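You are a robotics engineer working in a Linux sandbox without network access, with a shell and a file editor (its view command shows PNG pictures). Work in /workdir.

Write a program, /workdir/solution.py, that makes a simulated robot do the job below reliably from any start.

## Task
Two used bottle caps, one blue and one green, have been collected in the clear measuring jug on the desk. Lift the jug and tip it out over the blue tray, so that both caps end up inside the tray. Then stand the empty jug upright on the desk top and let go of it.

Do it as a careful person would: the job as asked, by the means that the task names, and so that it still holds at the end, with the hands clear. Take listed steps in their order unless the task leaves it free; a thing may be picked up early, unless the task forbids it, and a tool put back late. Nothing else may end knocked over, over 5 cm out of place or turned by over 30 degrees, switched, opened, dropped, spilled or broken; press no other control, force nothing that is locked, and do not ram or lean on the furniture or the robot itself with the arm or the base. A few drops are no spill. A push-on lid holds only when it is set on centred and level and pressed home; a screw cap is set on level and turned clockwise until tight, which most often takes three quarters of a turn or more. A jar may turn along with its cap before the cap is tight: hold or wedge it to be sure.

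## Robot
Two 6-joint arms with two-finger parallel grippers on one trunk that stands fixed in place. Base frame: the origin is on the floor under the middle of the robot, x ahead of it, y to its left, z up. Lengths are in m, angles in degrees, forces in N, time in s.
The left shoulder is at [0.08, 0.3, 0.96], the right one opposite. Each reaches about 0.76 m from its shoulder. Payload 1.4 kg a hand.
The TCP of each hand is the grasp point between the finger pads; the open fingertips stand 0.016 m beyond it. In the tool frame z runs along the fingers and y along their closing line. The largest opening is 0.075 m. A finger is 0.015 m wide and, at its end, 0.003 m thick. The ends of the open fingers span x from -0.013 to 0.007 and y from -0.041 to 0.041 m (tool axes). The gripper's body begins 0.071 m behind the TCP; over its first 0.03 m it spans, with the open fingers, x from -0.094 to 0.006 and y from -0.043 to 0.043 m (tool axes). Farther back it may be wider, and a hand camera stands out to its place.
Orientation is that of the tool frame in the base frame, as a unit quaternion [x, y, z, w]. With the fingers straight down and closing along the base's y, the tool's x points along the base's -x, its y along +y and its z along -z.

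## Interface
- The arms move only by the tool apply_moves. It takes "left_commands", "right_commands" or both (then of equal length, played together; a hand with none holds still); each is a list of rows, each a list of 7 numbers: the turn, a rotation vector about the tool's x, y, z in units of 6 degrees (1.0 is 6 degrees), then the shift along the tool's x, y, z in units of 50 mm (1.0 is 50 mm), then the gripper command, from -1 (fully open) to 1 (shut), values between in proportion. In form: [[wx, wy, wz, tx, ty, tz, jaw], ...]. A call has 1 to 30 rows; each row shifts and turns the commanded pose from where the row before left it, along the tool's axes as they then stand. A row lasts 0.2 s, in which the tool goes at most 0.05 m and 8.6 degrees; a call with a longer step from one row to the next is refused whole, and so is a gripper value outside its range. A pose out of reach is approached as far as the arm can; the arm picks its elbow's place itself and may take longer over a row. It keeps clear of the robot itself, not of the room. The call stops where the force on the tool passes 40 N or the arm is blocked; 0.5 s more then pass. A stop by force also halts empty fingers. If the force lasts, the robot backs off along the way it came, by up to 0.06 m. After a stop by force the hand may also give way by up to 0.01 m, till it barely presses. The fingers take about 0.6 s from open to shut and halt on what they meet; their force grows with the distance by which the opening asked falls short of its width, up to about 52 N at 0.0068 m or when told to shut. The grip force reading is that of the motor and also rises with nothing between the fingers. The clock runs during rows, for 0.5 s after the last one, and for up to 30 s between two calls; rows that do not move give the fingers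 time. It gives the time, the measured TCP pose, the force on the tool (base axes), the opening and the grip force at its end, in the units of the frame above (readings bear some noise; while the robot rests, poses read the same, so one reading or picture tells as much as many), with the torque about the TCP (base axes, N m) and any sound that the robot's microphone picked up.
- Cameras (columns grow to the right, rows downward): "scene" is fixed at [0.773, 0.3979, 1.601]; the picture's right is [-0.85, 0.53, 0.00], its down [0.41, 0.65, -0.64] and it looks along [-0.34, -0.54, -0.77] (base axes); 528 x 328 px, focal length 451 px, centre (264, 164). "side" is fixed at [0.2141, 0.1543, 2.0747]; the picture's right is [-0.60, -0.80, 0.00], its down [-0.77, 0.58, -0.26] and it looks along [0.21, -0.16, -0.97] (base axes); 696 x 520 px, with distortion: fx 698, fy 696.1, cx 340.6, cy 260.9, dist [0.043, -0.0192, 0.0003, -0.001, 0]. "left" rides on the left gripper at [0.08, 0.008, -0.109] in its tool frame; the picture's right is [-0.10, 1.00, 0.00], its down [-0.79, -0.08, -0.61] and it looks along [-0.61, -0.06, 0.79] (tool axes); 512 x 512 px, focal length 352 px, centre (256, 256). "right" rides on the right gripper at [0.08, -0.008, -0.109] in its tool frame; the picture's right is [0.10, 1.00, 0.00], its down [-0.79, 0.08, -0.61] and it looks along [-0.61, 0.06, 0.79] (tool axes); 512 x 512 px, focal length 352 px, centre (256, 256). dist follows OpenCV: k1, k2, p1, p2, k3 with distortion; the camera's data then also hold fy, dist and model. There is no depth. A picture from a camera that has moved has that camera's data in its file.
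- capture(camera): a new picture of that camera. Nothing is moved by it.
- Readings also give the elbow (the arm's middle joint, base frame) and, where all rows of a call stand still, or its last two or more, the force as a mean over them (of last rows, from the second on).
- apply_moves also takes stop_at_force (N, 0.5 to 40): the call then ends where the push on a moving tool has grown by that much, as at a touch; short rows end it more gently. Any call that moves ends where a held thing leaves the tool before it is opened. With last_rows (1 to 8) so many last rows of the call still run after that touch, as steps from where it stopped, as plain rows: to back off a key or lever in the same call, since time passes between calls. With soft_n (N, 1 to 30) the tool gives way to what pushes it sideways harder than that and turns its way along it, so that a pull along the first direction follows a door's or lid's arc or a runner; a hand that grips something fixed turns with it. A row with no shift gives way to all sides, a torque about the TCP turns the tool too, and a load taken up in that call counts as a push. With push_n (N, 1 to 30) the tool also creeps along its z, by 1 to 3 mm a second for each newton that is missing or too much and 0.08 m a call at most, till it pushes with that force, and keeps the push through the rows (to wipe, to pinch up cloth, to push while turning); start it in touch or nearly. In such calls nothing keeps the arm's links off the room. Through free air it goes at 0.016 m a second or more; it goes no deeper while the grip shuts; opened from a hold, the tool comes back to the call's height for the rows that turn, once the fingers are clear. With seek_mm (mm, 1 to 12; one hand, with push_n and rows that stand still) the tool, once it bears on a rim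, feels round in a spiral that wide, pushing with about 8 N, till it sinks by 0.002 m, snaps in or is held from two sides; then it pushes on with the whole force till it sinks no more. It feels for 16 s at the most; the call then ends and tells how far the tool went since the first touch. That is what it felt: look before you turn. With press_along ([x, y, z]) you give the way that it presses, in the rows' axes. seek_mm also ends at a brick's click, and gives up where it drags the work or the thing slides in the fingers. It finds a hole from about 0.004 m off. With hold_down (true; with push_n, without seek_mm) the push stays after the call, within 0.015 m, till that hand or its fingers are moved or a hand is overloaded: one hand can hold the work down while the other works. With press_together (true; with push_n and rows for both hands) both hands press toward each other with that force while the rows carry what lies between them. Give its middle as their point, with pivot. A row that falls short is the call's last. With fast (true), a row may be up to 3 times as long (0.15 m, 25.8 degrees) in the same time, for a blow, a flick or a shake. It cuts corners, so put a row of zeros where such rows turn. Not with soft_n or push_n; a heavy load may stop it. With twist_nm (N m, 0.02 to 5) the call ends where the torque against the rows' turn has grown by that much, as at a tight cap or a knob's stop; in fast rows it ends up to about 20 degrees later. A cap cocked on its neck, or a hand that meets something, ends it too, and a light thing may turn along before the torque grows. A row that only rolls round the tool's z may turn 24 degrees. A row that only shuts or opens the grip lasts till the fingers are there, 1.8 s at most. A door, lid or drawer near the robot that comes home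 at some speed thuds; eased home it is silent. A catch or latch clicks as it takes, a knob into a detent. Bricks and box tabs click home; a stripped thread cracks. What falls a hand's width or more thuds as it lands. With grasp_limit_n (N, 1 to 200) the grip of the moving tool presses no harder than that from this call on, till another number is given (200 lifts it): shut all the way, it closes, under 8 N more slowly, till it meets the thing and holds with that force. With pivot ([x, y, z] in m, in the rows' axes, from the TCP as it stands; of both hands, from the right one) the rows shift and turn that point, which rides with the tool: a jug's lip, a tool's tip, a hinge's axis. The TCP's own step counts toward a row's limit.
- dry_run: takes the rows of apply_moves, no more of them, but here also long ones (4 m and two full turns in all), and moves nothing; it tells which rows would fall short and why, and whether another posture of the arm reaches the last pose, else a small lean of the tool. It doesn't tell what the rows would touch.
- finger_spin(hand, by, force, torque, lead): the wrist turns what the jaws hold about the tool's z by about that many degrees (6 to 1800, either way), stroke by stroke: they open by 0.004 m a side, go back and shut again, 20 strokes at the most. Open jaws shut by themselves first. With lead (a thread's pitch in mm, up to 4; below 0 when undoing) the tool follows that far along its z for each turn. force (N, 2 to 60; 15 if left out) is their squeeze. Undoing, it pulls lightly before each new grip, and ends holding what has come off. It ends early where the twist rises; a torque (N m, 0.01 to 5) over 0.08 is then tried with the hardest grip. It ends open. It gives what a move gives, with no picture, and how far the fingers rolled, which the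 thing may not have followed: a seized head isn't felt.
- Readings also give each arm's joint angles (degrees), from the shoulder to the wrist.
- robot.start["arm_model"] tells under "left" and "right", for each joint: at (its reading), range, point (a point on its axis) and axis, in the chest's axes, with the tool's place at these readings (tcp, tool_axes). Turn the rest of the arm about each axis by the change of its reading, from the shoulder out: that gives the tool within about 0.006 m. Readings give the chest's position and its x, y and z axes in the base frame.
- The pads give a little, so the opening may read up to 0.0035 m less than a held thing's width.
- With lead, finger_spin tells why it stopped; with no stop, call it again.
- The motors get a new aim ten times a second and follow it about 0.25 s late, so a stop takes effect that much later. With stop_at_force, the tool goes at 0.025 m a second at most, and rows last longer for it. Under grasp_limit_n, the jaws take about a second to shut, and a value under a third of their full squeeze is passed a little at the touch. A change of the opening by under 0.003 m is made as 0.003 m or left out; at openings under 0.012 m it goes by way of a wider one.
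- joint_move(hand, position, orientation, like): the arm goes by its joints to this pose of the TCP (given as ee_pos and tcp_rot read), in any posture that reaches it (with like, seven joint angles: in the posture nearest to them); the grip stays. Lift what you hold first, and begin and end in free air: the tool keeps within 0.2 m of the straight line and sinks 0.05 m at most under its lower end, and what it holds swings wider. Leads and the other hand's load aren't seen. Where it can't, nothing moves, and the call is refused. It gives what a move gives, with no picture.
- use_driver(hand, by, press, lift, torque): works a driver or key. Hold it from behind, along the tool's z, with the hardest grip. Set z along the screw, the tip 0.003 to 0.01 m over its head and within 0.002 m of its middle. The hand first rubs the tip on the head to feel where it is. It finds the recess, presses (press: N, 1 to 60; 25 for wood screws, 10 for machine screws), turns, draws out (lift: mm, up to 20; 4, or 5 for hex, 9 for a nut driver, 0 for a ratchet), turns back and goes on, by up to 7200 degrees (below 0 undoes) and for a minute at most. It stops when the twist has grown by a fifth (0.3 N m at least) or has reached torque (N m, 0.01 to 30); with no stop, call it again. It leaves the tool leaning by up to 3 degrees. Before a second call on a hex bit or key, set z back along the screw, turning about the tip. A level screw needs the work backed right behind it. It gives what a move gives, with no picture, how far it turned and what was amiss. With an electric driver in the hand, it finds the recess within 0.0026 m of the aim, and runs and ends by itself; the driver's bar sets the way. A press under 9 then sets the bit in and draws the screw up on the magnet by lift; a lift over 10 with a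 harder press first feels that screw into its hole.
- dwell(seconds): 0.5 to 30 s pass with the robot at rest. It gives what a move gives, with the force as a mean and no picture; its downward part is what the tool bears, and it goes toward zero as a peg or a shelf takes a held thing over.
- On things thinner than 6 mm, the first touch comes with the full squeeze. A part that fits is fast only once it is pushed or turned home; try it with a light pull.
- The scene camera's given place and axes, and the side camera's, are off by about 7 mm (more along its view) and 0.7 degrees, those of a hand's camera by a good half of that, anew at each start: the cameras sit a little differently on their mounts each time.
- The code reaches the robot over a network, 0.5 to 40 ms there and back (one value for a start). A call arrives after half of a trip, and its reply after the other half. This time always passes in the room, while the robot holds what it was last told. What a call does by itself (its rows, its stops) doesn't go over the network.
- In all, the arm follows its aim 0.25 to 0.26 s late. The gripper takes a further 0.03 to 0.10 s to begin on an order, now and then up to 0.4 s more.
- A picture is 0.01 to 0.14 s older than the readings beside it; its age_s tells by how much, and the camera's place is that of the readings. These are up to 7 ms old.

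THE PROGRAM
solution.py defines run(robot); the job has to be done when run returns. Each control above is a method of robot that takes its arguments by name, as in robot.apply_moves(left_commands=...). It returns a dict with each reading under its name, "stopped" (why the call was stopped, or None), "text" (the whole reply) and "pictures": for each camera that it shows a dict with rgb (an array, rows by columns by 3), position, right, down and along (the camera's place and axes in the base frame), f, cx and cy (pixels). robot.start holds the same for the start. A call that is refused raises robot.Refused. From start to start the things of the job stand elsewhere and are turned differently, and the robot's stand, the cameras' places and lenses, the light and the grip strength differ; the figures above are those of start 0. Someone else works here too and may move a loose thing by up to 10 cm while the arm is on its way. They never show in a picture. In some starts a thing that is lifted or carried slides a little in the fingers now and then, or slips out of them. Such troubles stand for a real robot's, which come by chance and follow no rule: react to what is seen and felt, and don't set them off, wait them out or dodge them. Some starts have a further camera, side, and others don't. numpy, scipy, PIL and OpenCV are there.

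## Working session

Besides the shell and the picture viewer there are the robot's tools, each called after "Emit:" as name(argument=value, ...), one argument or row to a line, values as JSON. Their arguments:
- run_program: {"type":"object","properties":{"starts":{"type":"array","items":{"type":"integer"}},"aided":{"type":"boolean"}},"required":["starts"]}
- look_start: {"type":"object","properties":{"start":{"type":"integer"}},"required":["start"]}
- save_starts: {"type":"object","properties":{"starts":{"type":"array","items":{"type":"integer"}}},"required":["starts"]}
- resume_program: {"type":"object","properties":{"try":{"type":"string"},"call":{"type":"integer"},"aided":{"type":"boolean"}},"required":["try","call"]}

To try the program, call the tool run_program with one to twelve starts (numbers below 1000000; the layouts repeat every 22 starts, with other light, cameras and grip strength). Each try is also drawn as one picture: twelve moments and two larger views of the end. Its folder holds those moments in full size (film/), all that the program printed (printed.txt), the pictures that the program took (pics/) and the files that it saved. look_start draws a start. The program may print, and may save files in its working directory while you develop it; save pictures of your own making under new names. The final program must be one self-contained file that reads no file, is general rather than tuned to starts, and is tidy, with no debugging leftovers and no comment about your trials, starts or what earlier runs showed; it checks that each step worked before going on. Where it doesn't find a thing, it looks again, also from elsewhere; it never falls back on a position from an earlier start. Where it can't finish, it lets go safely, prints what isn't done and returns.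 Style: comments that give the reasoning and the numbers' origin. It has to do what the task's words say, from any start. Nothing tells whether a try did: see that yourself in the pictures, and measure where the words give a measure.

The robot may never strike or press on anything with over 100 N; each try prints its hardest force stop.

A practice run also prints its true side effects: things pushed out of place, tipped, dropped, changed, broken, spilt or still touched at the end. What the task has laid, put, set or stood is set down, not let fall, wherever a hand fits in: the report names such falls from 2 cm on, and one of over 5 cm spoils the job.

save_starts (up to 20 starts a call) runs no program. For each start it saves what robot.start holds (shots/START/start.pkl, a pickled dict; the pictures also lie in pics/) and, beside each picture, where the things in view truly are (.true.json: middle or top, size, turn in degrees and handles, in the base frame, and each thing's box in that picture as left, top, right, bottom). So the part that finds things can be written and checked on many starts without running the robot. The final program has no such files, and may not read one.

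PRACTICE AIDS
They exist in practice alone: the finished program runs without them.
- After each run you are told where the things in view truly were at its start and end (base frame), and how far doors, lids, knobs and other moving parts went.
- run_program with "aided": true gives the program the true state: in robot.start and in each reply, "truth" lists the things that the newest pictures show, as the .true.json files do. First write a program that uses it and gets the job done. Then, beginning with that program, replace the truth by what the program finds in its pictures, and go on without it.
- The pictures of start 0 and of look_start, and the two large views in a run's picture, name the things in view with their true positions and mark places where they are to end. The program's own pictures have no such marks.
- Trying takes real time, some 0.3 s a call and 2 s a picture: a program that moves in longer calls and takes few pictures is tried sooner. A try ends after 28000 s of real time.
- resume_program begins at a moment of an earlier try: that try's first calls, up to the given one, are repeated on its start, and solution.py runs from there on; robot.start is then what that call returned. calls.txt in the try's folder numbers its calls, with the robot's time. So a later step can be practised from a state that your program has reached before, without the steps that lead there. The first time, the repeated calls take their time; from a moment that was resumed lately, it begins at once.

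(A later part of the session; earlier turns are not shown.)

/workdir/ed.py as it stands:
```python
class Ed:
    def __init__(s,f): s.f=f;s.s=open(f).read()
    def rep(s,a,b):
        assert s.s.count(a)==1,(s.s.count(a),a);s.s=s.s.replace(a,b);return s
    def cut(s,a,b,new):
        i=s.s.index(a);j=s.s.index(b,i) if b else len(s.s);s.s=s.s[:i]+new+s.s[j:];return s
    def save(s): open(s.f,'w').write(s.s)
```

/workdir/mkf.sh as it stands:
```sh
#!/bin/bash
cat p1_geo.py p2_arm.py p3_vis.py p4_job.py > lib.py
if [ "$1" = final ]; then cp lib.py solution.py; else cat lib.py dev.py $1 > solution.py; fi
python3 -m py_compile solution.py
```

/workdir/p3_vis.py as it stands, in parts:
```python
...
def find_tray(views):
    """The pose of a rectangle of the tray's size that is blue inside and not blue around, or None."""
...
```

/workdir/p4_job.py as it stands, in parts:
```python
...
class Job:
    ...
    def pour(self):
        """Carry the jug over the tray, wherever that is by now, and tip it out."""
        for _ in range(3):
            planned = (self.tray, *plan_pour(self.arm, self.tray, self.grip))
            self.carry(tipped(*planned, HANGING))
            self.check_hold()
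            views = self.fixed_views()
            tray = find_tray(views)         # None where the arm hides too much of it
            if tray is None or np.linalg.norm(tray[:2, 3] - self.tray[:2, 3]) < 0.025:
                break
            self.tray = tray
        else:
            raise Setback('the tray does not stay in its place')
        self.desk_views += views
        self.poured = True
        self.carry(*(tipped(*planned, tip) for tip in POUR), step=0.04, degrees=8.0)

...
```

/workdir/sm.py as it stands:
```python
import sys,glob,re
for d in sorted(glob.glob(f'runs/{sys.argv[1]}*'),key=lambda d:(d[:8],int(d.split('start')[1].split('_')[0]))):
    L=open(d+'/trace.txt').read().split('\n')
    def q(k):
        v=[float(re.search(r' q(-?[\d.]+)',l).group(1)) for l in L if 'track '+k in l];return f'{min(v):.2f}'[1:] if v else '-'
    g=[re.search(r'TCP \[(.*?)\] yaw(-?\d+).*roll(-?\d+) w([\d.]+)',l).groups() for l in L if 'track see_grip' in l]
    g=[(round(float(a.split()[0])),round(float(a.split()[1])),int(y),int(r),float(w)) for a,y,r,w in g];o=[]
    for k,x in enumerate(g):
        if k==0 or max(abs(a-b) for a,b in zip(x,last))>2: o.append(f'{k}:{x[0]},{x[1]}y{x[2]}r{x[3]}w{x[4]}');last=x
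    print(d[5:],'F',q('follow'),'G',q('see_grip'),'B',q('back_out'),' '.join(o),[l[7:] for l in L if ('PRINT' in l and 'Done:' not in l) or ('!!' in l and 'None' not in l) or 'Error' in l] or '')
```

Emit:
run_program(
  starts=[44,45,46,47,52,53,54,55],
)

```text
start 44: the program ran to its end; ended at 72 s after 46 calls; force stops 0; side effects: none; picture: runs/030_start44/film.png
truly, at the start (base frame, m): measuring jug middle [0.721, -0.014, 0.833], turned -90.0 degrees; plastic tray middle [0.452, -0.026, 0.782], turned -7.0 degrees; used bottle cap middle [0.74, -0.02, 0.77], turned -90.0 degrees; used bottle cap middle [0.7, 0.02, 0.771], turned -90.0 degrees; plaster flake middle [0.659, 0.038, 0.761], turned -90.0 degrees; desk bin pedal middle [0.749, 0.52, 0.789], turned to -0.0 degrees (shut 0.0, open 10.0)
truly, at the end (base frame, m): measuring jug middle [0.76, -0.098, 0.832], turned -88.0 degrees; plastic tray middle [0.452, -0.026, 0.782], turned -7.0 degrees; used bottle cap middle [0.364, 0.07, 0.778], turned 6.0 degrees; used bottle cap middle [0.395, -0.05, 0.769], turned -104.0 degrees; kitchen scale tare button middle [0.604, -0.725, 0.929], slid to -0.0 (shut 0.0, open 0.002)
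truly, parts that move: desk bin pedal turns from 0 (shut) to 10 (open) degrees: -0 at the start, -0 to -0 on the way, -0 at the end; hand soap bottle pump slides from 0 (shut) to 13 (open) mm: -0 at the start, -0 to -0 on the way, -0 at the end; green spray bottle trigger turns from 0 (shut) to 20 (open) degrees: -0 at the start, -0 to -0 on the way, -0 at the end; kitchen scale tare button slides from 0 (shut) to 2 (open) mm: -0 at the start, -0 to -0 on the way, -0 at the end
Setback: the jug is not where it was.
Done: both caps are in the tray and the empty jug stands on the desk.

start 45: the program ran to its end; ended at 61 s after 39 calls; force stops 0; side effects: none; picture: runs/030_start45/film.png
truly, at the start (base frame, m): measuring jug middle [0.721, -0.014, 0.833], turned -90.0 degrees; plastic tray middle [0.445, 0.015, 0.782], turned -173.0 degrees; used bottle cap middle [0.74, -0.02, 0.77], turned -90.0 degrees; used bottle cap middle [0.7, 0.02, 0.771], turned -90.0 degrees; grey desk top [0.78, 0.45, 0.76], turned -90.0 degrees; plaster flake middle [0.659, 0.038, 0.761], turned -90.0 degrees; desk bin pedal middle [0.749, 0.52, 0.789], turned to -0.0 degrees (shut 0.0, open 10.0); plaster flake middle [0.698, -0.012, 0.76], turned -13.0 degrees
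truly, at the end (base frame, m): measuring jug middle [0.746, -0.083, 0.832], turned -89.0 degrees; plastic tray middle [0.445, 0.015, 0.782], turned -173.0 degrees; used bottle cap middle [0.529, 0.052, 0.769], turned -95.0 degrees; used bottle cap middle [0.334, 0.085, 0.779], turned -169.0 degrees; grey desk top [0.78, 0.45, 0.76], turned -90.0 degrees; kitchen scale tare button middle [0.604, -0.725, 0.929], slid to -0.0 (shut 0.0, open 0.002)
truly, parts that move: desk bin pedal turns from 0 (shut) to 10 (open) degrees: -0 at the start, -0 to -0 on the way, -0 at the end; hand soap bottle pump slides from 0 (shut) to 13 (open) mm: -0 at the start, -0 to -0 on the way, -0 at the end; kitchen scale tare button slides from 0 (shut) to 2 (open) mm: -0 at the start, -0 to -0 on the way, -0 at the end
Done: both caps are in the tray and the empty jug stands on the desk.

start 46: the program ran to its end; ended at 126 s after 77 calls; force stops 0; side effects: none; picture: runs/030_start46/film.png
truly, at the start (base frame, m): measuring jug middle [0.721, 0.036, 0.833], turned -90.0 degrees; plastic tray middle [0.482, -0.022, 0.782], turned 77.0 degrees; used bottle cap middle [0.74, 0.03, 0.77], turned -90.0 degrees; used bottle cap middle [0.7, 0.07, 0.771], turned -90.0 degrees; plaster flake middle [0.659, 0.088, 0.761], turned -90.0 degrees; plaster flake middle [0.698, 0.038, 0.76], turned -13.0 degrees; kitchen scale middle [0.69, -0.62, 0.919], turned -90.0 degrees
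truly, at the end (base frame, m): measuring jug middle [0.736, -0.115, 0.832], turned -89.0 degrees; plastic tray middle [0.482, -0.022, 0.782], turned 77.0 degrees; used bottle cap middle [0.425, 0.095, 0.778], turned 116.0 degrees; used bottle cap middle [0.476, 0.084, 0.778], turned -105.0 degrees; kitchen scale tare button middle [0.604, -0.675, 0.929], slid to -0.0 (shut 0.0, open 0.002); kitchen scale middle [0.69, -0.62, 0.919], turned -90.0 degrees
truly, parts that move: hand soap bottle pump slides from 0 (shut) to 13 (open) mm: -0 at the start, -0 to -0 on the way, -0 at the end; kitchen scale tare button slides from 0 (shut) to 2 (open) mm: -0 at the start, -0 to -0 on the way, -0 at the end
Setback: the jug no longer sits square in the fingers.
Done: both caps are in the tray and the empty jug stands on the desk.

start 47: the program ran to its end; ended at 74 s after 42 calls; force stops 0; side effects: none; picture: runs/030_start47/film.png
truly, at the start (base frame, m): measuring jug middle [0.771, -0.014, 0.833], turned -90.0 degrees; plastic tray middle [0.489, 0.014, 0.782], turned 96.0 degrees; used bottle cap middle [0.79, -0.02, 0.77], turned -90.0 degrees; used bottle cap middle [0.75, 0.02, 0.771], turned -90.0 degrees; plaster flake middle [0.709, 0.038, 0.761], turned -90.0 degrees
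truly, at the end (base frame, m): measuring jug middle [0.807, -0.079, 0.832], turned -90.0 degrees; plastic tray middle [0.489, 0.014, 0.782], turned 96.0 degrees; used bottle cap middle [0.504, 0.095, 0.769], turned 19.0 degrees; used bottle cap middle [0.497, 0.036, 0.769], turned 143.0 degrees
truly, parts that move: hand soap bottle pump slides from 0 (shut) to 13 (open) mm: -0 at the start, -0 to -0 on the way, -0 at the end; green spray bottle trigger turns from 0 (shut) to 20 (open) degrees: -0 at the start, -0 to -0 on the way, -0 at the end
Done: both caps are in the tray and the empty jug stands on the desk.

start 52: the program ran to its end; ended at 131 s after 85 calls; force stops 0; side effects: none; picture: runs/030_start52/film.png
truly, at the start (base frame, m): measuring jug middle [0.499, -0.52, 0.833], turned -135.0 degrees; plastic tray middle [0.395, -0.308, 0.782], turned 60.0 degrees; used bottle cap middle [0.509, -0.537, 0.77], turned -135.0 degrees; used bottle cap middle [0.509, -0.481, 0.771], turned -135.0 degrees; grey desk top [0.87, -0.233, 0.76], turned -135.0 degrees; plaster flake middle [0.485, -0.502, 0.76], turned -58.0 degrees; plaster flake middle [0.493, -0.439, 0.761], turned -135.0 degrees; plaster flake middle [0.566, -0.548, 0.761], turned 96.0 degrees
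truly, at the end (base frame, m): measuring jug middle [0.612, -0.501, 0.832], turned -134.0 degrees; plastic tray middle [0.395, -0.308, 0.782], turned 60.0 degrees; used bottle cap middle [0.389, -0.304, 0.769], turned -78.0 degrees; used bottle cap middle [0.285, -0.357, 0.769], turned 147.0 degrees; grey desk top [0.87, -0.233, 0.76], turned -135.0 degrees; plaster flake middle [0.485, -0.502, 0.761], turned -58.0 degrees; plaster flake middle [0.493, -0.439, 0.761], turned -135.0 degrees; plaster flake middle [0.566, -0.548, 0.761], turned 96.0 degrees
truly, parts that move: hand soap bottle pump slides from 0 (shut) to 13 (open) mm: -0 at the start, -0 to -0 on the way, -0 at the end; right desk drawer slides from 0 (shut) to 310 (open) mm: 0 at the start, 0 to 0 on the way, 0 at the end; green spray bottle trigger turns from 0 (shut) to 20 (open) degrees: -0 at the start, -0 to -0 on the way, -0 at the end
Setback: the jug is not where it was.
Setback: the tray does not stay in its place.
Done: both caps are in the tray and the empty jug stands on the desk.

start 53: the program ran to its end; ended at 67 s after 41 calls; force stops 0; side effects: none; picture: runs/030_start53/film.png
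truly, at the start (base frame, m): measuring jug middle [0.671, 0.036, 0.833], turned -90.0 degrees; plastic tray middle [0.408, -0.096, 0.782], turned 174.0 degrees; used bottle cap middle [0.69, 0.03, 0.77], turned -90.0 degrees; used bottle cap middle [0.65, 0.07, 0.771], turned -90.0 degrees; grey desk top [0.73, 0.5, 0.76], turned -90.0 degrees; plaster flake middle [0.609, 0.088, 0.761], turned -90.0 degrees; kitchen scale middle [0.64, -0.62, 0.919], turned -90.0 degrees; desk bin pedal middle [0.699, 0.57, 0.789], turned to -0.0 degrees (shut 0.0, open 10.0); plaster flake middle [0.737, 0.063, 0.761], turned 141.0 degrees
truly, at the end (base frame, m): measuring jug middle [0.707, -0.032, 0.832], turned -89.0 degrees; plastic tray middle [0.408, -0.096, 0.782], turned 174.0 degrees; used bottle cap middle [0.511, -0.039, 0.769], turned -163.0 degrees; used bottle cap middle [0.317, -0.053, 0.769], turned -156.0 degrees; grey desk top [0.73, 0.5, 0.76], turned -90.0 degrees; kitchen scale tare button middle [0.554, -0.675, 0.929], slid to -0.0 (shut 0.0, open 0.002); kitchen scale middle [0.64, -0.62, 0.919], turned -90.0 degrees
truly, parts that move: desk bin pedal turns from 0 (shut) to 10 (open) degrees: -0 at the start, -0 to -0 on the way, -0 at the end; hand soap bottle pump slides from 0 (shut) to 13 (open) mm: -0 at the start, -0 to -0 on the way, -0 at the end; kitchen scale tare button slides from 0 (shut) to 2 (open) mm: -0 at the start, -0 to -0 on the way, -0 at the end
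Done: both caps are in the tray and the empty jug stands on the desk.

start 54: the program ran to its end; ended at 72 s after 43 calls; force stops 0; side effects: none; picture: runs/030_start54/film.png
truly, at the start (base frame, m): measuring jug middle [0.671, 0.036, 0.833], turned -90.0 degrees; plastic tray middle [0.397, 0.14, 0.782], turned 82.0 degrees; used bottle cap middle [0.69, 0.03, 0.77], turned -90.0 degrees; used bottle cap middle [0.65, 0.07, 0.771], turned -90.0 degrees; grey desk top [0.73, 0.5, 0.76], turned -90.0 degrees; plaster flake middle [0.609, 0.088, 0.761], turned -90.0 degrees; desk bin pedal middle [0.699, 0.57, 0.789], turned to -0.0 degrees (shut 0.0, open 10.0); plaster flake middle [0.737, 0.063, 0.761], turned 141.0 degrees
truly, at the end (base frame, m): measuring jug middle [0.673, -0.059, 0.832], turned -88.0 degrees; plastic tray middle [0.397, 0.14, 0.782], turned 82.0 degrees; used bottle cap middle [0.343, 0.245, 0.769], turned -74.0 degrees; used bottle cap middle [0.348, 0.121, 0.769], turned -54.0 degrees; grey desk top [0.73, 0.5, 0.76], turned -90.0 degrees; kitchen scale tare button middle [0.554, -0.675, 0.929], slid to -0.0 (shut 0.0, open 0.002); kitchen scale middle [0.64, -0.62, 0.919], turned -90.0 degrees
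truly, parts that move: desk bin pedal turns from 0 (shut) to 10 (open) degrees: -0 at the start, -0 to -0 on the way, -0 at the end; hand soap bottle pump slides from 0 (shut) to 13 (open) mm: -0 at the start, -0 to -0 on the way, -0 at the end; kitchen scale tare button slides from 0 (shut) to 2 (open) mm: -0 at the start, -0 to -0 on the way, -0 at the end
Done: both caps are in the tray and the empty jug stands on the desk.

start 55: the program ran to its end; ended at 64 s after 41 calls; force stops 0; side effects: none; picture: runs/030_start55/film.png
truly, at the start (base frame, m): measuring jug middle [0.721, -0.014, 0.833], turned -90.0 degrees; plastic tray middle [0.456, 0.071, 0.782], turned 180.0 degrees; used bottle cap middle [0.74, -0.02, 0.77], turned -90.0 degrees; used bottle cap middle [0.7, 0.02, 0.771], turned -90.0 degrees; grey desk top [0.78, 0.45, 0.76], turned -90.0 degrees; plaster flake middle [0.659, 0.038, 0.761], turned -90.0 degrees; desk bin pedal middle [0.749, 0.52, 0.789], turned to -0.0 degrees (shut 0.0, open 10.0); plaster flake middle [0.698, -0.012, 0.76], turned -13.0 degrees
truly, at the end (base frame, m): measuring jug middle [0.707, -0.038, 0.833], turned -90.0 degrees; plastic tray middle [0.456, 0.071, 0.782], turned 180.0 degrees; used bottle cap middle [0.436, 0.125, 0.769], turned 20.0 degrees; used bottle cap middle [0.372, 0.136, 0.769], turned 105.0 degrees; grey desk top [0.78, 0.45, 0.76], turned -90.0 degrees; kitchen scale tare button middle [0.604, -0.725, 0.929], slid to -0.0 (shut 0.0, open 0.002)
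truly, parts that move: desk bin pedal turns from 0 (shut) to 10 (open) degrees: -0 at the start, -0 to -0 on the way, -0 at the end; hand soap bottle pump slides from 0 (shut) to 13 (open) mm: -0 at the start, -0 to -0 on the way, -0 at the end; kitchen scale tare button slides from 0 (shut) to 2 (open) mm: -0 at the start, -0 to -0 on the way, -0 at the end
Done: both caps are in the tray and the empty jug stands on the desk.
```

```bash
cd /workdir && python3 sm.py 030; grep -E "move|PRINT|!!|see_grip|find_tray|plan_pour" runs/030_start52/trace.txt | cut -c1-200 | sed -n 14,60p; echo; grep -E "move|PRINT|!!|see_grip" runs/030_start46/trace.txt | cut -c1-200 | sed -n 9,45p
```

```text
030_start44 F .01 G .68 B .60 0:73,-3y82r99w12.0 ['PRINT Setback: the jug is not where it was.']
030_start45 F .51 G .57 B .53 0:74,-4y81r99w12.0 
030_start46 F .56 G .58 B .65 0:73,-3y82r99w11.9 1:85,-5y78r126w13.8 4:75,-4y79r97w11.1 7:74,-6y74r93w10.3 8:73,-6y71r92w10.0 ['PRINT Setback: the jug no longer sits square in the fingers.']
030_start47 F .73 G .70 B .51 0:73,-4y81r98w11.5 1:80,-7y72r111w12.2 2:81,-7y69r109w11.7 3:79,-11y71r106w11.0 4:79,-14y72r107w10.6 
030_start52 F .03 G .58 B .58 0:74,-2y79r100w12.6 ['PRINT Setback: the jug is not where it was.', 'PRINT Setback: the tray does not stay in its place.']
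030_start53 F .60 G .66 B .59 0:73,-3y82r100w12.4 
030_start54 F .61 G .72 B .76 0:74,-5y79r100w12.0 1:78,-6y72r104w12.2 3:78,-7y68r103w11.5 4:79,-12y72r102w11.0 
030_start55 F .48 G .67 B .63 0:74,-4y81r100w12.3 
  26.7 #17 move take<work<run r [ 453.3 -552.3  882.4] err [ 0.8 -0.1  0.4] [-0.1  0.2 -0.2] sag [-0.  -0.5 -0.1  0.4 -0.1  0.2] m6 w41.1 F0.0
  28.8 #19 move take<work<run r [ 464.5 -564.7  883.1] err [ 0.4 -0.4  0.4] [-0.2  0.1  0.1] sag [ 0.  -0.6 -0.1  0.6 -0.2  0.1] m10 w41.1 F0.1
  31.4    track see_grip<check_hold<take q0.65 [ 508.9 -499.8  751.9] h-130 l5.1 TCP [ 74.2  -2.3 135.2] yaw79 pit6 roll100 w12.6
  35.5 #23 move carry<take<work r [ 465.1 -562.7  919.1] err [ -4.4   2.9 -12.2] [ 2.4 -0.8 -1.8] sag [-0.1 -0.4 -0.5 -1.3  0.   0.5] m13 w12.6 F56.4
  37.6 #24 move carry<take<work r [ 468.9 -568.  1001.3] err [ 0.2  0.6 -2.4] [0.4 0.3 0.2] sag [-0.1 -0.5 -0.5 -1.9  0.1 -0. ] m21 w12.6 F55.5
  37.6    track see_grip<check_hold<take q0.75 [ 418.6 -605.6  859. ] h-131 l53.6 TCP [ 75.4  -1.6 133.8] yaw79 pit6 roll100 w12.6
  37.6    plan_pour (340, -15)
  42.6 #26 move carry<pour<work r [ 517.2 -379.2 1010.9] err [ 3.8 -2.9 -1.7] [ 0.7 -0.4 -0.7] sag [-0.  -0.6 -0.8  0.7  0.9 -1.5] m7 w12.6 F56.1
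  42.6    track see_grip<check_hold<pour q0.69 [ 567.2 -438.1  873.4] h-10 l55.8 TCP [ 74.9  -2.5 134.6] yaw79 pit5 roll100 w12.6
  42.6    find_tray [ 378. -336.  760.] h63 l0.0
  42.6    plan_pour (330, -15)
  44.8 #29 move carry<pour<work r [ 490.4 -424.4 1011.2] err [-0.6 -3.3  1.6] [ 0.2 -0.1 -0.7] sag [ 0.1 -0.6 -0.1 -0.6  0.7 -0.1] m9 w12.6 F55.8
  44.8    track see_grip<check_hold<pour q0.63 [ 526.5 -489.4  876.5] h-20 l55.6 TCP [ 75.2  -2.3 134.5] yaw79 pit5 roll100 w12.6
  44.8    find_tray [ 390. -312.  760.] h60 l0.0
  44.8    plan_pour (340, -15)
  47.0 #32 move carry<pour<work r [ 516.3 -379.5 1011.3] err [-0.5  1.8  0.1] [-0.   0.1  0.3] sag [ 0.1 -0.3 -0.5 -0.3  0.8 -0.6] m7 w12.6 F55.9
  47.0    track see_grip<check_hold<pour q0.69 [ 561.9 -430.   874. ] h-10 l54.8 TCP [ 75.   -2.8 134.6] yaw79 pit5 roll100 w12.6
  47.0    find_tray [ 378. -336.  760.] h63 l0.0
  47.0 PRINT Setback: the tray does not stay in its place.
  52.1 #35 move carry<set_down<let_go r [ 582.2 -548.5 1001.6] err [  0.9   2.7 -12.4] [ 0.7  2.1 -2. ] sag [ 0.  -0.5 -0.7 -1.9 -0.1 -0.3] m29 w12.6 F56.7
  52.1    track see_grip<set_down<let_go q0.66 [ 526.5 -585.6  851.6] h-126 l56.2 TCP [ 76.4  -1.9 133.7] yaw78 pit5 roll100 w12.6
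  57.4 #37 move carry<set_down<let_go r [ 578.6 -545.3  897.6] err [ 0.   0.3 -8.4] [ 0.8 -0.  -2.2] sag [ 0.1 -0.8 -0.6 -2.3 -0.2  1.3] m12 w12.6 F55.6
  57.4    track see_grip<set_down<let_go q0.61 [ 623.6 -487.8  753.2] h-135 l4.7 TCP [ 75.3  -2.  134.6] yaw78 pit5 roll100 w12.6
  59.3 #39 move carry<land<set_down r [ 578.9 -543.8  883.5] err [ 0.1 -0.4  1.1] [-0.  -0.1  0.4] sag [ 0.1 -0.8 -0.6 -2.3 -0.2  1.3] m12 w12.6 F56.1
  60.5 #40 move carry<land<set_down r [ 578.9 -543.8  875.5] err [ 1.8 -1.3  7.7] [-0.5 -0.   0.5] sag [ 0.  -0.6 -0.1  0.6 -0.2  0.1] m12 w12.6 F56.2
  64.9 #43 move back_out<let_go<work r [ 555.7 -521.1  884.7] err [-0.9 -1.   2. ] [-0.1 -0.3  0.2] sag [ 0.1 -0.4 -0.2  0.5 -0.   0.1] m10 w41.4 F0.0
  67.0 #44 move back_out<let_go<work r [ 507.8 -440.3  958.7] err [-1.   1.5  4.9] [-0.3  0.4  0.1] sag [ 0.1  0.1 -0.3  0.2 -0.2  0. ] m11 w41.4 F0.2
  67.0    find_tray [ 378. -336.  760.] h60 l0.0
  69.1 #46 move travel<look_at<survey r [ 505.8 -434.2  981. ] err [-0.3  1.2 -5. ] [ 0.7 -0.3 -0. ] sag [-0.2 -0.1 -0.5  0.2  0.3 -0.1] m23 w75.1 F0.1
  69.1    plan_pour (320, -10)
  72.6 #48 move take<work<run r [ 500.5 -435.7  953.6] err [ 1.7 -1.9 -0.3] [-0.1  0.2  0.1] sag [ 0.1 -0.4 -0.1  0.4 -0.1 -0. ] m10 w75.1 F0.0
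  75.2 #50 move take<work<run r [ 529.1 -492.2  889.6] err [1.  1.2 1.1] [ 0.3  0.1 -0.2] sag [-0.1  0.1 -0.  -0.5 -0.2  0.1] m14 w41.1 F0.0
  77.6 #52 move take<work<run r [ 553.5 -524.7  880.2] err [-1.9 -1.1 -0.6] [ 0.1 -0.1  0.1] sag [ 0.2  0.1 -0.4 -0.4 -0.3 -0.1] m5 w41.1 F0.0
  79.4 #54 move take<work<run r [ 555.4 -522.2  882.2] err [ 1.  -0.1  1.4] [-0.1  0.2  0. ] sag [ 0.2  0.2 -0.3 -0.4 -0.4 -0.1] m5 w41.1 F0.1
  81.5 #56 move take<work<run r [ 568.9 -534.   882.4] err [ 0.4  0.6 -0.2] [-0.2 -0.1  0.1] sag [ 0.   0.1 -0.2 -0.1 -0.1 -0.1] m8 w41.1 F0.0
  83.6 #58 move take<work<run r [ 580.  -548.5  881.6] err [-0.6  0.4 -0.8] [0.1 0.3 0.1] sag [ 0.1  0.  -0.4  0.1 -0.3 -0.2] m10 w41.1 F0.5
  85.9    track see_grip<check_hold<take q0.58 [ 627.3 -488.3  749.5] h-131 l3.3 TCP [ 74.3  -3.3 134.8] yaw80 pit-2 roll100 w11.8
  90.0 #62 move carry<take<work r [ 580.4 -545.6  917.6] err [ -2.3   1.8 -17.1] [ 2.4 -0.4 -3. ] sag [ 0.  -0.5 -0.7 -1.3 -0.3  0.8] m14 w11.8 F55.7
  92.3 #63 move carry<take<work r [ 583.6 -549.9 1000.1] err [-0.2 -0.6 -3.6] [0.7 0.3 0.2] sag [ 0.  -0.6 -0.7 -1.7  0.1  0.2] m21 w11.8 F55.6
  92.3    track see_grip<check_hold<take q0.69 [ 535.  -592.7  856.8] h-130 l54.2 TCP [ 75.7  -3.3 133.8] yaw80 pit-2 roll100 w11.8
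  92.3    plan_pour (320, -10)
  96.9 #65 move carry<pour<work r [ 478.  -439.9 1012.5] err [-0.2  0.8 -1.2] [-0.5  0.5 -0.8] sag [-0.  -0.8 -0.6 -1.1 -0.3  0.2] m6 w11.8 F56.3
  96.9    track see_grip<check_hold<pour q0.59 [ 515.7 -497.7  874.3] h-32 l55.7 TCP [ 74.7  -3.7 134.3] yaw80 pit-2 roll100 w11.8
  96.9    find_tray None
 105.0    !! ['heard: thud'] None
 105.9 #69 move carry<pour<work r [ 477.  -439.5 1012.1] err [-0.5 -0.4  1.2] [0.1 0.  0. ] sag [ 0.  -0.5 -0.5 -1.5 -0.3  0.6] m6 w11.8 F56.6
 109.4 #70 move carry<set_down<let_go r [ 581.8 -546.5 1000.2] err [-1.   0.3 -5.5] [0.8 0.7 0.1] sag [ 0.  -0.5 -0.9 -1.9 -0.2 -0. ] m20 w11.8 F55.4

  25.1 #17 move take<work<run r [719.2 -20.2 890.6] err [0.2 0.6 1.7] [-0.2  0.2  0. ] sag [-0.1  0.1 -0.4 -0.   0.  -0.1] m16 w41.0 F0.1
  27.8    track see_grip<check_hold<take q0.67 [716.7  46.1 752.2] h-90 l3.9 TCP [ 73.2  -3.  134.4] yaw82 pit-0 roll99 w11.9
  31.9 #21 move carry<take<work r [718.  -15.3 924.6] err [ -2.   -1.2 -26.1] [ 2.7 -0.3 -3.2] sag [-0.1 -1.1 -0.6 -1.4  0.   0.7] m16 w11.9 F50.1
  34.0 #22 move carry<take<work r [ 723.    -8.6 1006.2] err [-0.2 -0.2 -1.2] [0.4 0.  0.6] sag [-0.1 -1.1 -0.6 -1.5  0.4 -0.1] m12 w13.8 F49.9
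  34.0    track see_grip<check_hold<take q0.74 [ 714.  -132.5  911.6] h-27 l86.0 TCP [ 84.7  -5.3 130. ] yaw78 pit4 roll126 w13.8
  34.0 PRINT Setback: the jug no longer sits square in the fingers.
  38.6 #24 move carry<set_down<let_go r [ 723.8 -139.4 1013.8] err [-0.7 -1.5 -0.3] [ 0.1  0.3 -0.8] sag [-0.  -0.9 -0.9 -1.8  0.2  0.5] m28 w13.8 F49.7
  38.6    track see_grip<set_down<let_go q0.58 [ 720.8 -211.1  873.9] h-86 l59.6 TCP [ 84.6  -6.  131.3] yaw77 pit4 roll126 w13.8
  42.8 #26 move carry<set_down<let_go r [ 719.9 -145.2  939.6] err [ 0.   1.8 -1.5] [ 0.4 -0.1 -0.7] sag [-0.1 -0.9 -0.8 -2.5  0.3  0.9] m5 w13.8 F50.1
  42.8    track see_grip<set_down<let_go q0.69 [717.8 -98.1 788.2] h-90 l16.2 TCP [ 84.6  -4.8 131.7] yaw77 pit4 roll126 w13.8
  45.7 #28 move carry<land<set_down r [ 719.8 -146.9  912.3] err [0.3 0.7 1.2] [ 0.   0.1 -0.1] sag [-0.1 -0.9 -0.8 -2.5  0.3  0.9] m5 w13.8 F50.4
  46.8 #29 move carry<land<set_down r [ 719.8 -146.9  904.3] err [ 0.4 -0.9  4.8] [-0.7  0.3  0.6] sag [-0.1  0.1 -0.4 -0.   0.  -0.1] m5 w13.8 F50.5
  48.2 #30 move carry<land<set_down r [ 719.8 -146.9  896.3] err [ 1.4  1.4 12. ] [-1.6  0.7  1.1] sag [-0.1  0.1 -0.4 -0.   0.  -0.1] m5 w13.8 F50.4
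  52.1 #32 move rock_upright<set_down<let_go r [ 721.7 -170.6  894.2] err [-0.6  2.1 -3.7] [ 0.3  0.3 -0.3] sag [-0.1  0.1 -0.4 -0.   0.  -0.1] m21 w21.6 F0.1
  56.0 #35 move back_out<let_go<work r [ 689.8 -168.5  889.7] err [ 0.6  0.4 -0.5] [0.1 0.2 0. ] sag [-0.1  0.  -0.2 -0.2 -0.2 -0.1] m22 w40.8 F0.1
  58.2 #36 move back_out<let_go<work r [ 598.7 -135.9  960.1] err [ 0.3 -1.3  3.3] [-0.4 -0.1  0.2] sag [ 0.1  0.2 -0.4 -0.1 -0.1 -0.2] m20 w40.8 F0.1
  60.1 #38 move travel<look_at<survey r [ 600.3 -117.9  981. ] err [ 0.  -0.4 -3.1] [ 0.5 -0.2 -0. ] sag [ 0.   0.  -0.2 -0.3  0.1 -0.1] m22 w74.8 F0.0
  63.6 #40 move take<work<run r [ 596.7 -146.4  959.6] err [0.8 0.9 2.8] [-0.3  0.1 -0.1] sag [-0.   0.1  0.  -0.3  0.  -0.1] m24 w74.8 F0.1
  66.5 #42 move take<work<run r [ 658.3 -170.3  901.9] err [-1.2  0.1 -1.6] [-0.   0.2 -0.2] sag [ 0.   0.  -0.3 -0.1 -0.2  0.1] m22 w40.8 F0.1
  68.9 #44 move take<work<run r [ 691.4 -172.   888.8] err [-0.5 -0.3 -0.6] [ 0.1 -0.3  0.1] sag [-0.   0.  -0.4 -0.1 -0.   0. ] m19 w40.8 F0.1
  70.7 #46 move take<work<run r [ 689.6 -166.8  888.3] err [ 0.5  0.  -2.8] [ 0.1  0.2 -0.5] sag [ 0.1 -0.4 -0.2 -0.  -0.3  0.4] m21 w40.8 F0.1
  73.2 #48 move take<work<run r [ 707.8 -167.3  890.6] err [-0.1  0.9  2.7] [-0.2 -0.2  0.3] sag [-0.1 -0.1 -0.2  0.   0.1  0.4] m22 w40.8 F0.0
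  75.5 #50 move take<work<run r [ 724.6 -170.5  888.9] err [ 0.4 -0.7  1.4] [-0.3  0.2  0. ] sag [-0.1 -0.1 -0.2  0.3 -0.   0.4] m22 w40.8 F0.0
  78.2    track see_grip<check_hold<take q0.69 [715.3 -99.1 753.1] h-87 l4.9 TCP [ 74.9  -4.4 133.7] yaw79 pit-4 roll97 w11.1
  82.1 #54 move carry<take<work r [ 723.8 -168.2  922.2] err [ -2.2  -0.6 -23.1] [ 3.  -0.1 -1.6] sag [-0.  -1.1 -0.5 -1.5 -0.1  0.5] m26 w11.1 F50.2
  84.5 #55 move carry<take<work r [ 727.1 -160.9 1005.4] err [-1.   0.1 -2.5] [0.3 0.3 0.3] sag [-0.1 -1.1 -0.9 -1.6  0.   0. ] m29 w10.8 F50.4
  84.5    track see_grip<check_hold<take q0.70 [ 722.4 -231.9  867.9] h-85 l57.4 TCP [ 75.2  -4.8 132.7] yaw77 pit-4 roll96 w10.8
  87.8 #57 move carry<pour<work r [ 576.6 -129.6 1012. ] err [-0.1 -1.1  5.4] [-0.2 -0.2 -0.1] sag [ 0.  -0.7 -0.7 -2.1 -0.1  0. ] m18 w10.8 F50.3
  87.8    track see_grip<check_hold<pour q0.72 [ 613.1 -184.3  878.5] h-47 l54.9 TCP [ 76.2  -5.  132.9] yaw77 pit-4 roll96 w10.8
  96.9 #61 move carry<pour<work r [ 576.7 -130.1 1013. ] err [1.  0.2 1.4] [-0.3 -0.2 -0.2] sag [ 0.  -0.8 -0.6 -1.9 -0.1  0. ] m19 w10.3 F49.8
  98.8 #62 move carry<set_down<let_go r [ 729.5 -158.8 1006.2] err [-1.5 -0.4 -2. ] [ 0.4  0.4 -0.3] sag [ 0.  -0.5 -1.2 -2.  -0.   0.1] m28 w10.3 F49.9
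  98.8    track see_grip<set_down<let_go q0.65 [ 723.7 -228.6  868.6] h-82 l56.4 TCP [ 74.4  -6.  132.9] yaw74 pit-4 roll93 w10.3
 104.7 #64 move carry<set_down<let_go r [ 725.7 -163.3  901.4] err [ 1.   0.8 -3.6] [ 0.3  0.2 -1.2] sag [ 0.  -0.6 -1.  -2.3 -0.2  1.1] m25 w10.0 F50.2
 104.7    track see_grip<set_down<let_go q0.63 [726.5 -98.7 759.2] h-88 l4.3 TCP [ 73.2  -6.  133.8] yaw71 pit-3 roll92 w10.0
 109.6 #66 move carry<land<set_down r [ 725.3 -163.   887.2] err [-0.  -0.8  1.6] [-0.1 -0.2  0. ] sag [ 0.  -0.6 -1.  -2.3 -0.2  1.1] m25 w10.0 F50.1
 110.8 #67 move carry<land<set_down r [ 725.3 -163.   879.2] err [1.3 0.2 8.6] [-0.8 -0.1  0.5] sag [-0.1 -0.1 -0.2  0.3 -0.   0.4] m24 w10.0 F49.8
 115.1 #70 move back_out<let_go<work r [ 700.8 -165.6  889.8] err [ 0.  -1.7 -1.4] [ 0.2 -0.4  0.2] sag [-0.  -0.2 -0.2  0.2  0.1  0.2] m21 w40.8 F0.0
```

```bash
cd /workdir && python3 - <<'E'
from ed import Ed
e=Ed('p4_job.py')
e.rep('''            tray = find_tray(views)         # None where the arm hides too much of it
            if tray is None or np.linalg.norm(tray[:2, 3] - self.tray[:2, 3]) < 0.025:
''','''            # Half hidden by the arm, the tray is found up to 3 cm off, or not at all. It is wide
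            # enough to catch the caps 6 cm off their aim.
            tray = find_tray(views)
            if tray is None or np.linalg.norm(tray[:2, 3] - self.tray[:2, 3]) < 0.035:
''')
e.save()
E
./mkf.sh
```

```text
(no output)
```

Emit:
run_program(
  starts=[89,90,91,92,93,94,95,96,97,98,99,100],
)

```text
start 89: the program ran to its end; ended at 74 s after 45 calls; force stops 0; side effects: none; picture: runs/031_start89/film.png
truly, at the start (base frame, m): measuring jug middle [0.721, -0.014, 0.833], turned -90.0 degrees; plastic tray middle [0.445, 0.015, 0.782], turned -173.0 degrees; used bottle cap middle [0.74, -0.02, 0.77], turned -90.0 degrees; used bottle cap middle [0.7, 0.02, 0.771], turned -90.0 degrees; grey desk top [0.78, 0.45, 0.76], turned -90.0 degrees; plaster flake middle [0.659, 0.038, 0.761], turned -90.0 degrees; desk bin pedal middle [0.749, 0.52, 0.789], turned to -0.0 degrees (shut 0.0, open 10.0)
truly, at the end (base frame, m): measuring jug middle [0.756, -0.075, 0.832], turned -90.0 degrees; plastic tray middle [0.445, 0.015, 0.782], turned -173.0 degrees; used bottle cap middle [0.387, -0.008, 0.769], turned 63.0 degrees; used bottle cap middle [0.466, 0.083, 0.769], turned 150.0 degrees; grey desk top [0.78, 0.45, 0.76], turned -90.0 degrees; kitchen scale tare button middle [0.604, -0.725, 0.929], slid to -0.0 (shut 0.0, open 0.002)
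truly, parts that move: desk bin pedal turns from 0 (shut) to 10 (open) degrees: -0 at the start, -0 to -0 on the way, -0 at the end; hand soap bottle pump slides from 0 (shut) to 13 (open) mm: -0 at the start, -0 to -0 on the way, -0 at the end; kitchen scale tare button slides from 0 (shut) to 2 (open) mm: -0 at the start, -0 to -0 on the way, -0 at the end
Done: both caps are in the tray and the empty jug stands on the desk.

start 90: the program ran to its end; ended at 125 s after 81 calls; force stops 0; side effects: none; picture: runs/031_start90/film.png
truly, at the start (base frame, m): measuring jug middle [0.721, 0.036, 0.833], turned -90.0 degrees; plastic tray middle [0.482, -0.022, 0.782], turned 77.0 degrees; used bottle cap middle [0.74, 0.03, 0.77], turned -90.0 degrees; used bottle cap middle [0.7, 0.07, 0.771], turned -90.0 degrees; grey desk top [0.78, 0.5, 0.76], turned -90.0 degrees; plaster flake middle [0.659, 0.088, 0.761], turned -90.0 degrees; kitchen scale middle [0.69, -0.62, 0.919], turned -90.0 degrees
truly, at the end (base frame, m): measuring jug middle [0.707, -0.102, 0.832], turned -87.0 degrees; plastic tray middle [0.482, -0.022, 0.782], turned 77.0 degrees; used bottle cap middle [0.571, 0.032, 0.769], turned 41.0 degrees; used bottle cap middle [0.421, -0.001, 0.769], turned -97.0 degrees; grey desk top [0.78, 0.5, 0.76], turned -90.0 degrees; kitchen scale tare button middle [0.604, -0.675, 0.929], slid to -0.0 (shut 0.0, open 0.002); kitchen scale middle [0.69, -0.62, 0.919], turned -90.0 degrees
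truly, parts that move: hand soap bottle pump slides from 0 (shut) to 13 (open) mm: -0 at the start, -0 to -0 on the way, -0 at the end; kitchen scale tare button slides from 0 (shut) to 2 (open) mm: -0 at the start, -0 to -0 on the way, -0 at the end
Setback: the jug no longer sits square in the fingers.
Done: both caps are in the tray and the empty jug stands on the desk.

start 91: the program ran to its end; ended at 67 s after 43 calls; force stops 0; side effects: none; picture: runs/031_start91/film.png
truly, at the start (base frame, m): measuring jug middle [0.771, -0.014, 0.833], turned -90.0 degrees; plastic tray middle [0.489, 0.014, 0.782], turned 96.0 degrees; used bottle cap middle [0.79, -0.02, 0.77], turned -90.0 degrees; used bottle cap middle [0.75, 0.02, 0.771], turned -90.0 degrees; plaster flake middle [0.709, 0.038, 0.761], turned -90.0 degrees
truly, at the end (base frame, m): measuring jug middle [0.809, -0.092, 0.832], turned -89.0 degrees; plastic tray middle [0.489, 0.014, 0.782], turned 96.0 degrees; used bottle cap middle [0.416, 0.028, 0.769], turned 53.0 degrees; used bottle cap middle [0.449, 0.021, 0.769], turned 50.0 degrees
truly, parts that move: hand soap bottle pump slides from 0 (shut) to 13 (open) mm: -0 at the start, -0 to -0 on the way, -0 at the end; green spray bottle trigger turns from 0 (shut) to 20 (open) degrees: -0 at the start, -0 to -0 on the way, -0 at the end
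Done: both caps are in the tray and the empty jug stands on the desk.

start 92: the program ran to its end; ended at 67 s after 45 calls; force stops 0; side effects: none; picture: runs/031_start92/film.png
truly, at the start (base frame, m): measuring jug middle [0.671, -0.014, 0.833], turned -90.0 degrees; plastic tray middle [0.416, 0.079, 0.782], turned -135.0 degrees; used bottle cap middle [0.69, -0.02, 0.77], turned -90.0 degrees; used bottle cap middle [0.65, 0.02, 0.771], turned -90.0 degrees; plaster flake middle [0.609, 0.038, 0.761], turned -90.0 degrees; desk bin pedal middle [0.699, 0.52, 0.789], turned to -0.0 degrees (shut 0.0, open 10.0); pedal bin middle [0.765, 0.52, 0.916], turned -90.0 degrees; kitchen scale middle [0.64, -0.67, 0.919], turned -90.0 degrees
truly, at the end (base frame, m): measuring jug middle [0.703, -0.087, 0.832], turned -88.0 degrees; plastic tray middle [0.416, 0.079, 0.782], turned -135.0 degrees; used bottle cap middle [0.441, 0.189, 0.769], turned 73.0 degrees; used bottle cap middle [0.387, 0.081, 0.769], turned -77.0 degrees; kitchen scale tare button middle [0.554, -0.725, 0.929], slid to -0.0 (shut 0.0, open 0.002); kitchen scale middle [0.64, -0.67, 0.919], turned -90.0 degrees
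truly, parts that move: desk bin pedal turns from 0 (shut) to 10 (open) degrees: -0 at the start, -0 to -0 on the way, -0 at the end; hand soap bottle pump slides from 0 (shut) to 13 (open) mm: -0 at the start, -0 to -0 on the way, -0 at the end; green spray bottle trigger turns from 0 (shut) to 20 (open) degrees: -0 at the start, -0 to -0 on the way, -0 at the end; kitchen scale tare button slides from 0 (shut) to 2 (open) mm: -0 at the start, -0 to -0 on the way, -0 at the end
Done: both caps are in the tray and the empty jug stands on the desk.

start 93: the program ran to its end; ended at 71 s after 48 calls; force stops 0; side effects: none; picture: runs/031_start93/film.png
truly, at the start (base frame, m): measuring jug middle [0.771, -0.014, 0.833], turned -90.0 degrees; plastic tray middle [0.512, -0.054, 0.782], turned -121.0 degrees; used bottle cap middle [0.79, -0.02, 0.77], turned -90.0 degrees; used bottle cap middle [0.75, 0.02, 0.771], turned -90.0 degrees; grey desk top [0.83, 0.45, 0.76], turned -90.0 degrees; plaster flake middle [0.709, 0.038, 0.761], turned -90.0 degrees
truly, at the end (base frame, m): measuring jug middle [0.819, -0.088, 0.832], turned -89.0 degrees; plastic tray middle [0.512, -0.054, 0.782], turned -121.0 degrees; used bottle cap middle [0.457, -0.078, 0.769], turned 75.0 degrees; used bottle cap middle [0.492, -0.038, 0.769], turned 35.0 degrees; grey desk top [0.83, 0.45, 0.76], turned -90.0 degrees
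truly, parts that move: hand soap bottle pump slides from 0 (shut) to 13 (open) mm: -0 at the start, -0 to -0 on the way, -0 at the end
Done: both caps are in the tray and the empty jug stands on the desk.

start 94: the program ran to its end; ended at 69 s after 43 calls; force stops 0; side effects: none; picture: runs/031_start94/film.png
truly, at the start (base frame, m): measuring jug middle [0.721, -0.014, 0.833], turned -90.0 degrees; plastic tray middle [0.458, 0.065, 0.782], turned 94.0 degrees; used bottle cap middle [0.74, -0.02, 0.77], turned -90.0 degrees; used bottle cap middle [0.7, 0.02, 0.771], turned -90.0 degrees; plaster flake middle [0.659, 0.038, 0.761], turned -90.0 degrees; desk bin pedal middle [0.749, 0.52, 0.789], turned to -0.0 degrees (shut 0.0, open 10.0)
truly, at the end (base frame, m): measuring jug middle [0.746, -0.089, 0.832], turned -90.0 degrees; plastic tray middle [0.458, 0.065, 0.782], turned 94.0 degrees; used bottle cap middle [0.493, 0.087, 0.769], turned -120.0 degrees; used bottle cap middle [0.393, 0.016, 0.769], turned -86.0 degrees; kitchen scale tare button middle [0.604, -0.725, 0.929], slid to -0.0 (shut 0.0, open 0.002)
truly, parts that move: desk bin pedal turns from 0 (shut) to 10 (open) degrees: -0 at the start, -0 to -0 on the way, -0 at the end; hand soap bottle pump slides from 0 (shut) to 13 (open) mm: -0 at the start, -0 to -0 on the way, -0 at the end; green spray bottle trigger turns from 0 (shut) to 20 (open) degrees: -0 at the start, -0 to -0 on the way, -0 at the end; kitchen scale tare button slides from 0 (shut) to 2 (open) mm: -0 at the start, -0 to -0 on the way, -0 at the end
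Done: both caps are in the tray and the empty jug stands on the desk.

start 95: the program ran to its end; ended at 73 s after 47 calls; force stops 0; side effects: none; picture: runs/031_start95/film.png
truly, at the start (base frame, m): measuring jug middle [0.721, 0.036, 0.833], turned -90.0 degrees; plastic tray middle [0.443, 0.114, 0.782], turned -77.0 degrees; used bottle cap middle [0.74, 0.03, 0.77], turned -90.0 degrees; used bottle cap middle [0.7, 0.07, 0.771], turned -90.0 degrees; plaster flake middle [0.659, 0.088, 0.761], turned -90.0 degrees; kitchen scale middle [0.69, -0.62, 0.919], turned -90.0 degrees
truly, at the end (base frame, m): measuring jug middle [0.751, -0.049, 0.832], turned -90.0 degrees; plastic tray middle [0.443, 0.114, 0.782], turned -77.0 degrees; used bottle cap middle [0.463, 0.207, 0.769], turned 59.0 degrees; used bottle cap middle [0.392, 0.15, 0.769], turned -30.0 degrees; kitchen scale tare button middle [0.604, -0.675, 0.929], slid to -0.0 (shut 0.0, open 0.002); kitchen scale middle [0.69, -0.62, 0.919], turned -90.0 degrees
truly, parts that move: hand soap bottle pump slides from 0 (shut) to 13 (open) mm: -0 at the start, -0 to -0 on the way, -0 at the end; green spray bottle trigger turns from 0 (shut) to 20 (open) degrees: -0 at the start, -0 to -0 on the way, -0 at the end; kitchen scale tare button slides from 0 (shut) to 2 (open) mm: -0 at the start, -0 to -0 on the way, -0 at the end
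Done: both caps are in the tray and the empty jug stands on the desk.

start 96: the program ran to its end; ended at 68 s after 43 calls; force stops 0; side effects: none; picture: runs/031_start96/film.png
truly, at the start (base frame, m): measuring jug middle [0.499, -0.52, 0.833], turned -135.0 degrees; plastic tray middle [0.395, -0.308, 0.782], turned 60.0 degrees; used bottle cap middle [0.509, -0.537, 0.77], turned -135.0 degrees; used bottle cap middle [0.509, -0.481, 0.771], turned -135.0 degrees; grey desk top [0.87, -0.233, 0.76], turned -135.0 degrees; plaster flake middle [0.485, -0.502, 0.76], turned -58.0 degrees; plaster flake middle [0.493, -0.439, 0.761], turned -135.0 degrees; plaster flake middle [0.566, -0.548, 0.761], turned 96.0 degrees
truly, at the end (base frame, m): measuring jug middle [0.47, -0.584, 0.832], turned -135.0 degrees; plastic tray middle [0.395, -0.308, 0.782], turned 60.0 degrees; used bottle cap middle [0.369, -0.271, 0.769], turned -40.0 degrees; used bottle cap middle [0.42, -0.24, 0.769], turned -172.0 degrees; grey desk top [0.87, -0.233, 0.76], turned -135.0 degrees; plaster flake middle [0.485, -0.502, 0.761], turned -58.0 degrees; plaster flake middle [0.493, -0.439, 0.761], turned -135.0 degrees; plaster flake middle [0.566, -0.548, 0.761], turned 96.0 degrees
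truly, parts that move: hand soap bottle pump slides from 0 (shut) to 13 (open) mm: -0 at the start, -0 to -0 on the way, -0 at the end; right desk drawer slides from 0 (shut) to 310 (open) mm: 0 at the start, 0 to 0 on the way, 0 at the end
Done: both caps are in the tray and the empty jug stands on the desk.

start 97: the program ran to its end; ended at 69 s after 43 calls; force stops 0; side effects: none; picture: runs/031_start97/film.png
truly, at the start (base frame, m): measuring jug middle [0.671, 0.036, 0.833], turned -90.0 degrees; plastic tray middle [0.408, -0.096, 0.782], turned 174.0 degrees; used bottle cap middle [0.69, 0.03, 0.77], turned -90.0 degrees; used bottle cap middle [0.65, 0.07, 0.771], turned -90.0 degrees; plaster flake middle [0.609, 0.088, 0.761], turned -90.0 degrees; plaster flake middle [0.648, 0.038, 0.76], turned -13.0 degrees; kitchen scale middle [0.64, -0.62, 0.919], turned -90.0 degrees; kitchen scale tare button middle [0.554, -0.675, 0.929], slid to -0.0 (shut 0.0, open 0.002); plaster flake middle [0.737, 0.063, 0.761], turned 141.0 degrees
truly, at the end (base frame, m): measuring jug middle [0.708, -0.029, 0.832], turned -89.0 degrees; plastic tray middle [0.408, -0.096, 0.782], turned 174.0 degrees; used bottle cap middle [0.437, -0.073, 0.769], turned -14.0 degrees; used bottle cap middle [0.315, -0.029, 0.769], turned 176.0 degrees; kitchen scale tare button middle [0.554, -0.675, 0.929], slid to -0.0 (shut 0.0, open 0.002); kitchen scale middle [0.64, -0.62, 0.919], turned -90.0 degrees
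truly, parts that move: kitchen scale tare button slides from 0 (shut) to 2 (open) mm: -0 at the start, -0 to -0 on the way, -0 at the end; hand soap bottle pump slides from 0 (shut) to 13 (open) mm: -0 at the start, -0 to -0 on the way, -0 at the end
Done: both caps are in the tray and the empty jug stands on the desk.

start 98: the program ran to its end; ended at 68 s after 45 calls; force stops 0; side effects: none; picture: runs/031_start98/film.png
truly, at the start (base frame, m): measuring jug middle [0.671, 0.036, 0.833], turned -90.0 degrees; plastic tray middle [0.397, 0.14, 0.782], turned 82.0 degrees; used bottle cap middle [0.69, 0.03, 0.77], turned -90.0 degrees; used bottle cap middle [0.65, 0.07, 0.771], turned -90.0 degrees; grey desk top [0.73, 0.5, 0.76], turned -90.0 degrees; plaster flake middle [0.609, 0.088, 0.761], turned -90.0 degrees; plaster flake middle [0.648, 0.038, 0.76], turned -13.0 degrees; kitchen scale middle [0.64, -0.62, 0.919], turned -90.0 degrees; desk bin pedal middle [0.699, 0.57, 0.789], turned to -0.0 degrees (shut 0.0, open 10.0); plaster flake middle [0.737, 0.063, 0.761], turned 141.0 degrees
truly, at the end (base frame, m): measuring jug middle [0.697, -0.042, 0.832], turned -89.0 degrees; plastic tray middle [0.397, 0.14, 0.782], turned 82.0 degrees; used bottle cap middle [0.33, 0.186, 0.769], turned -110.0 degrees; used bottle cap middle [0.33, 0.048, 0.778], turned 117.0 degrees; grey desk top [0.73, 0.5, 0.76], turned -90.0 degrees; kitchen scale tare button middle [0.554, -0.675, 0.929], slid to -0.0 (shut 0.0, open 0.002); kitchen scale middle [0.64, -0.62, 0.919], turned -90.0 degrees
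truly, parts that move: desk bin pedal turns from 0 (shut) to 10 (open) degrees: -0 at the start, -0 to -0 on the way, -0 at the end; hand soap bottle pump slides from 0 (shut) to 13 (open) mm: -0 at the start, -0 to -0 on the way, -0 at the end; kitchen scale tare button slides from 0 (shut) to 2 (open) mm: -0 at the start, -0 to -0 on the way, -0 at the end
Done: both caps are in the tray and the empty jug stands on the desk.

start 99: the program ran to its end; ended at 66 s after 45 calls; force stops 0; side effects: none; picture: runs/031_start99/film.png
truly, at the start (base frame, m): measuring jug middle [0.721, -0.014, 0.833], turned -90.0 degrees; plastic tray middle [0.456, 0.071, 0.782], turned 180.0 degrees; used bottle cap middle [0.74, -0.02, 0.77], turned -90.0 degrees; used bottle cap middle [0.7, 0.02, 0.771], turned -90.0 degrees; plaster flake middle [0.659, 0.038, 0.761], turned -90.0 degrees; desk bin pedal middle [0.749, 0.52, 0.789], turned to -0.0 degrees (shut 0.0, open 10.0)
truly, at the end (base frame, m): measuring jug middle [0.744, -0.083, 0.832], turned -90.0 degrees; plastic tray middle [0.456, 0.071, 0.782], turned 180.0 degrees; used bottle cap middle [0.46, 0.146, 0.769], turned -56.0 degrees; used bottle cap middle [0.468, 0.076, 0.769], turned -38.0 degrees; kitchen scale tare button middle [0.604, -0.725, 0.929], slid to -0.0 (shut 0.0, open 0.002)
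truly, parts that move: desk bin pedal turns from 0 (shut) to 10 (open) degrees: -0 at the start, -0 to -0 on the way, -0 at the end; hand soap bottle pump slides from 0 (shut) to 13 (open) mm: -0 at the start, -0 to -0 on the way, -0 at the end; green spray bottle trigger turns from 0 (shut) to 20 (open) degrees: -0 at the start, -0 to -0 on the way, -0 at the end; kitchen scale tare button slides from 0 (shut) to 2 (open) mm: -0 at the start, -0 to -0 on the way, -0 at the end
Done: both caps are in the tray and the empty jug stands on the desk.

start 100: the program ran to its end; ended at 73 s after 45 calls; force stops 0; side effects: none; picture: runs/031_start100/film.png
truly, at the start (base frame, m): measuring jug middle [0.721, -0.014, 0.833], turned -90.0 degrees; plastic tray middle [0.478, 0.034, 0.782], turned 118.0 degrees; used bottle cap middle [0.74, -0.02, 0.77], turned -90.0 degrees; used bottle cap middle [0.7, 0.02, 0.771], turned -90.0 degrees; plaster flake middle [0.659, 0.038, 0.761], turned -90.0 degrees; desk bin pedal middle [0.749, 0.52, 0.789], turned to -0.0 degrees (shut 0.0, open 10.0); plaster flake middle [0.698, -0.012, 0.76], turned -13.0 degrees
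truly, at the end (base frame, m): measuring jug middle [0.749, -0.092, 0.832], turned -90.0 degrees; plastic tray middle [0.478, 0.034, 0.782], turned 118.0 degrees; used bottle cap middle [0.446, 0.104, 0.769], turned -167.0 degrees; used bottle cap middle [0.422, 0.065, 0.769], turned -89.0 degrees; kitchen scale tare button middle [0.604, -0.725, 0.929], slid to -0.0 (shut 0.0, open 0.002)
truly, parts that move: desk bin pedal turns from 0 (shut) to 10 (open) degrees: -0 at the start, -0 to -0 on the way, -0 at the end; hand soap bottle pump slides from 0 (shut) to 13 (open) mm: -0 at the start, -0 to -0 on the way, -0 at the end; kitchen scale tare button slides from 0 (shut) to 2 (open) mm: -0 at the start, -0 to -0 on the way, -0 at the end
Done: both caps are in the tray and the empty jug stands on the desk.
```

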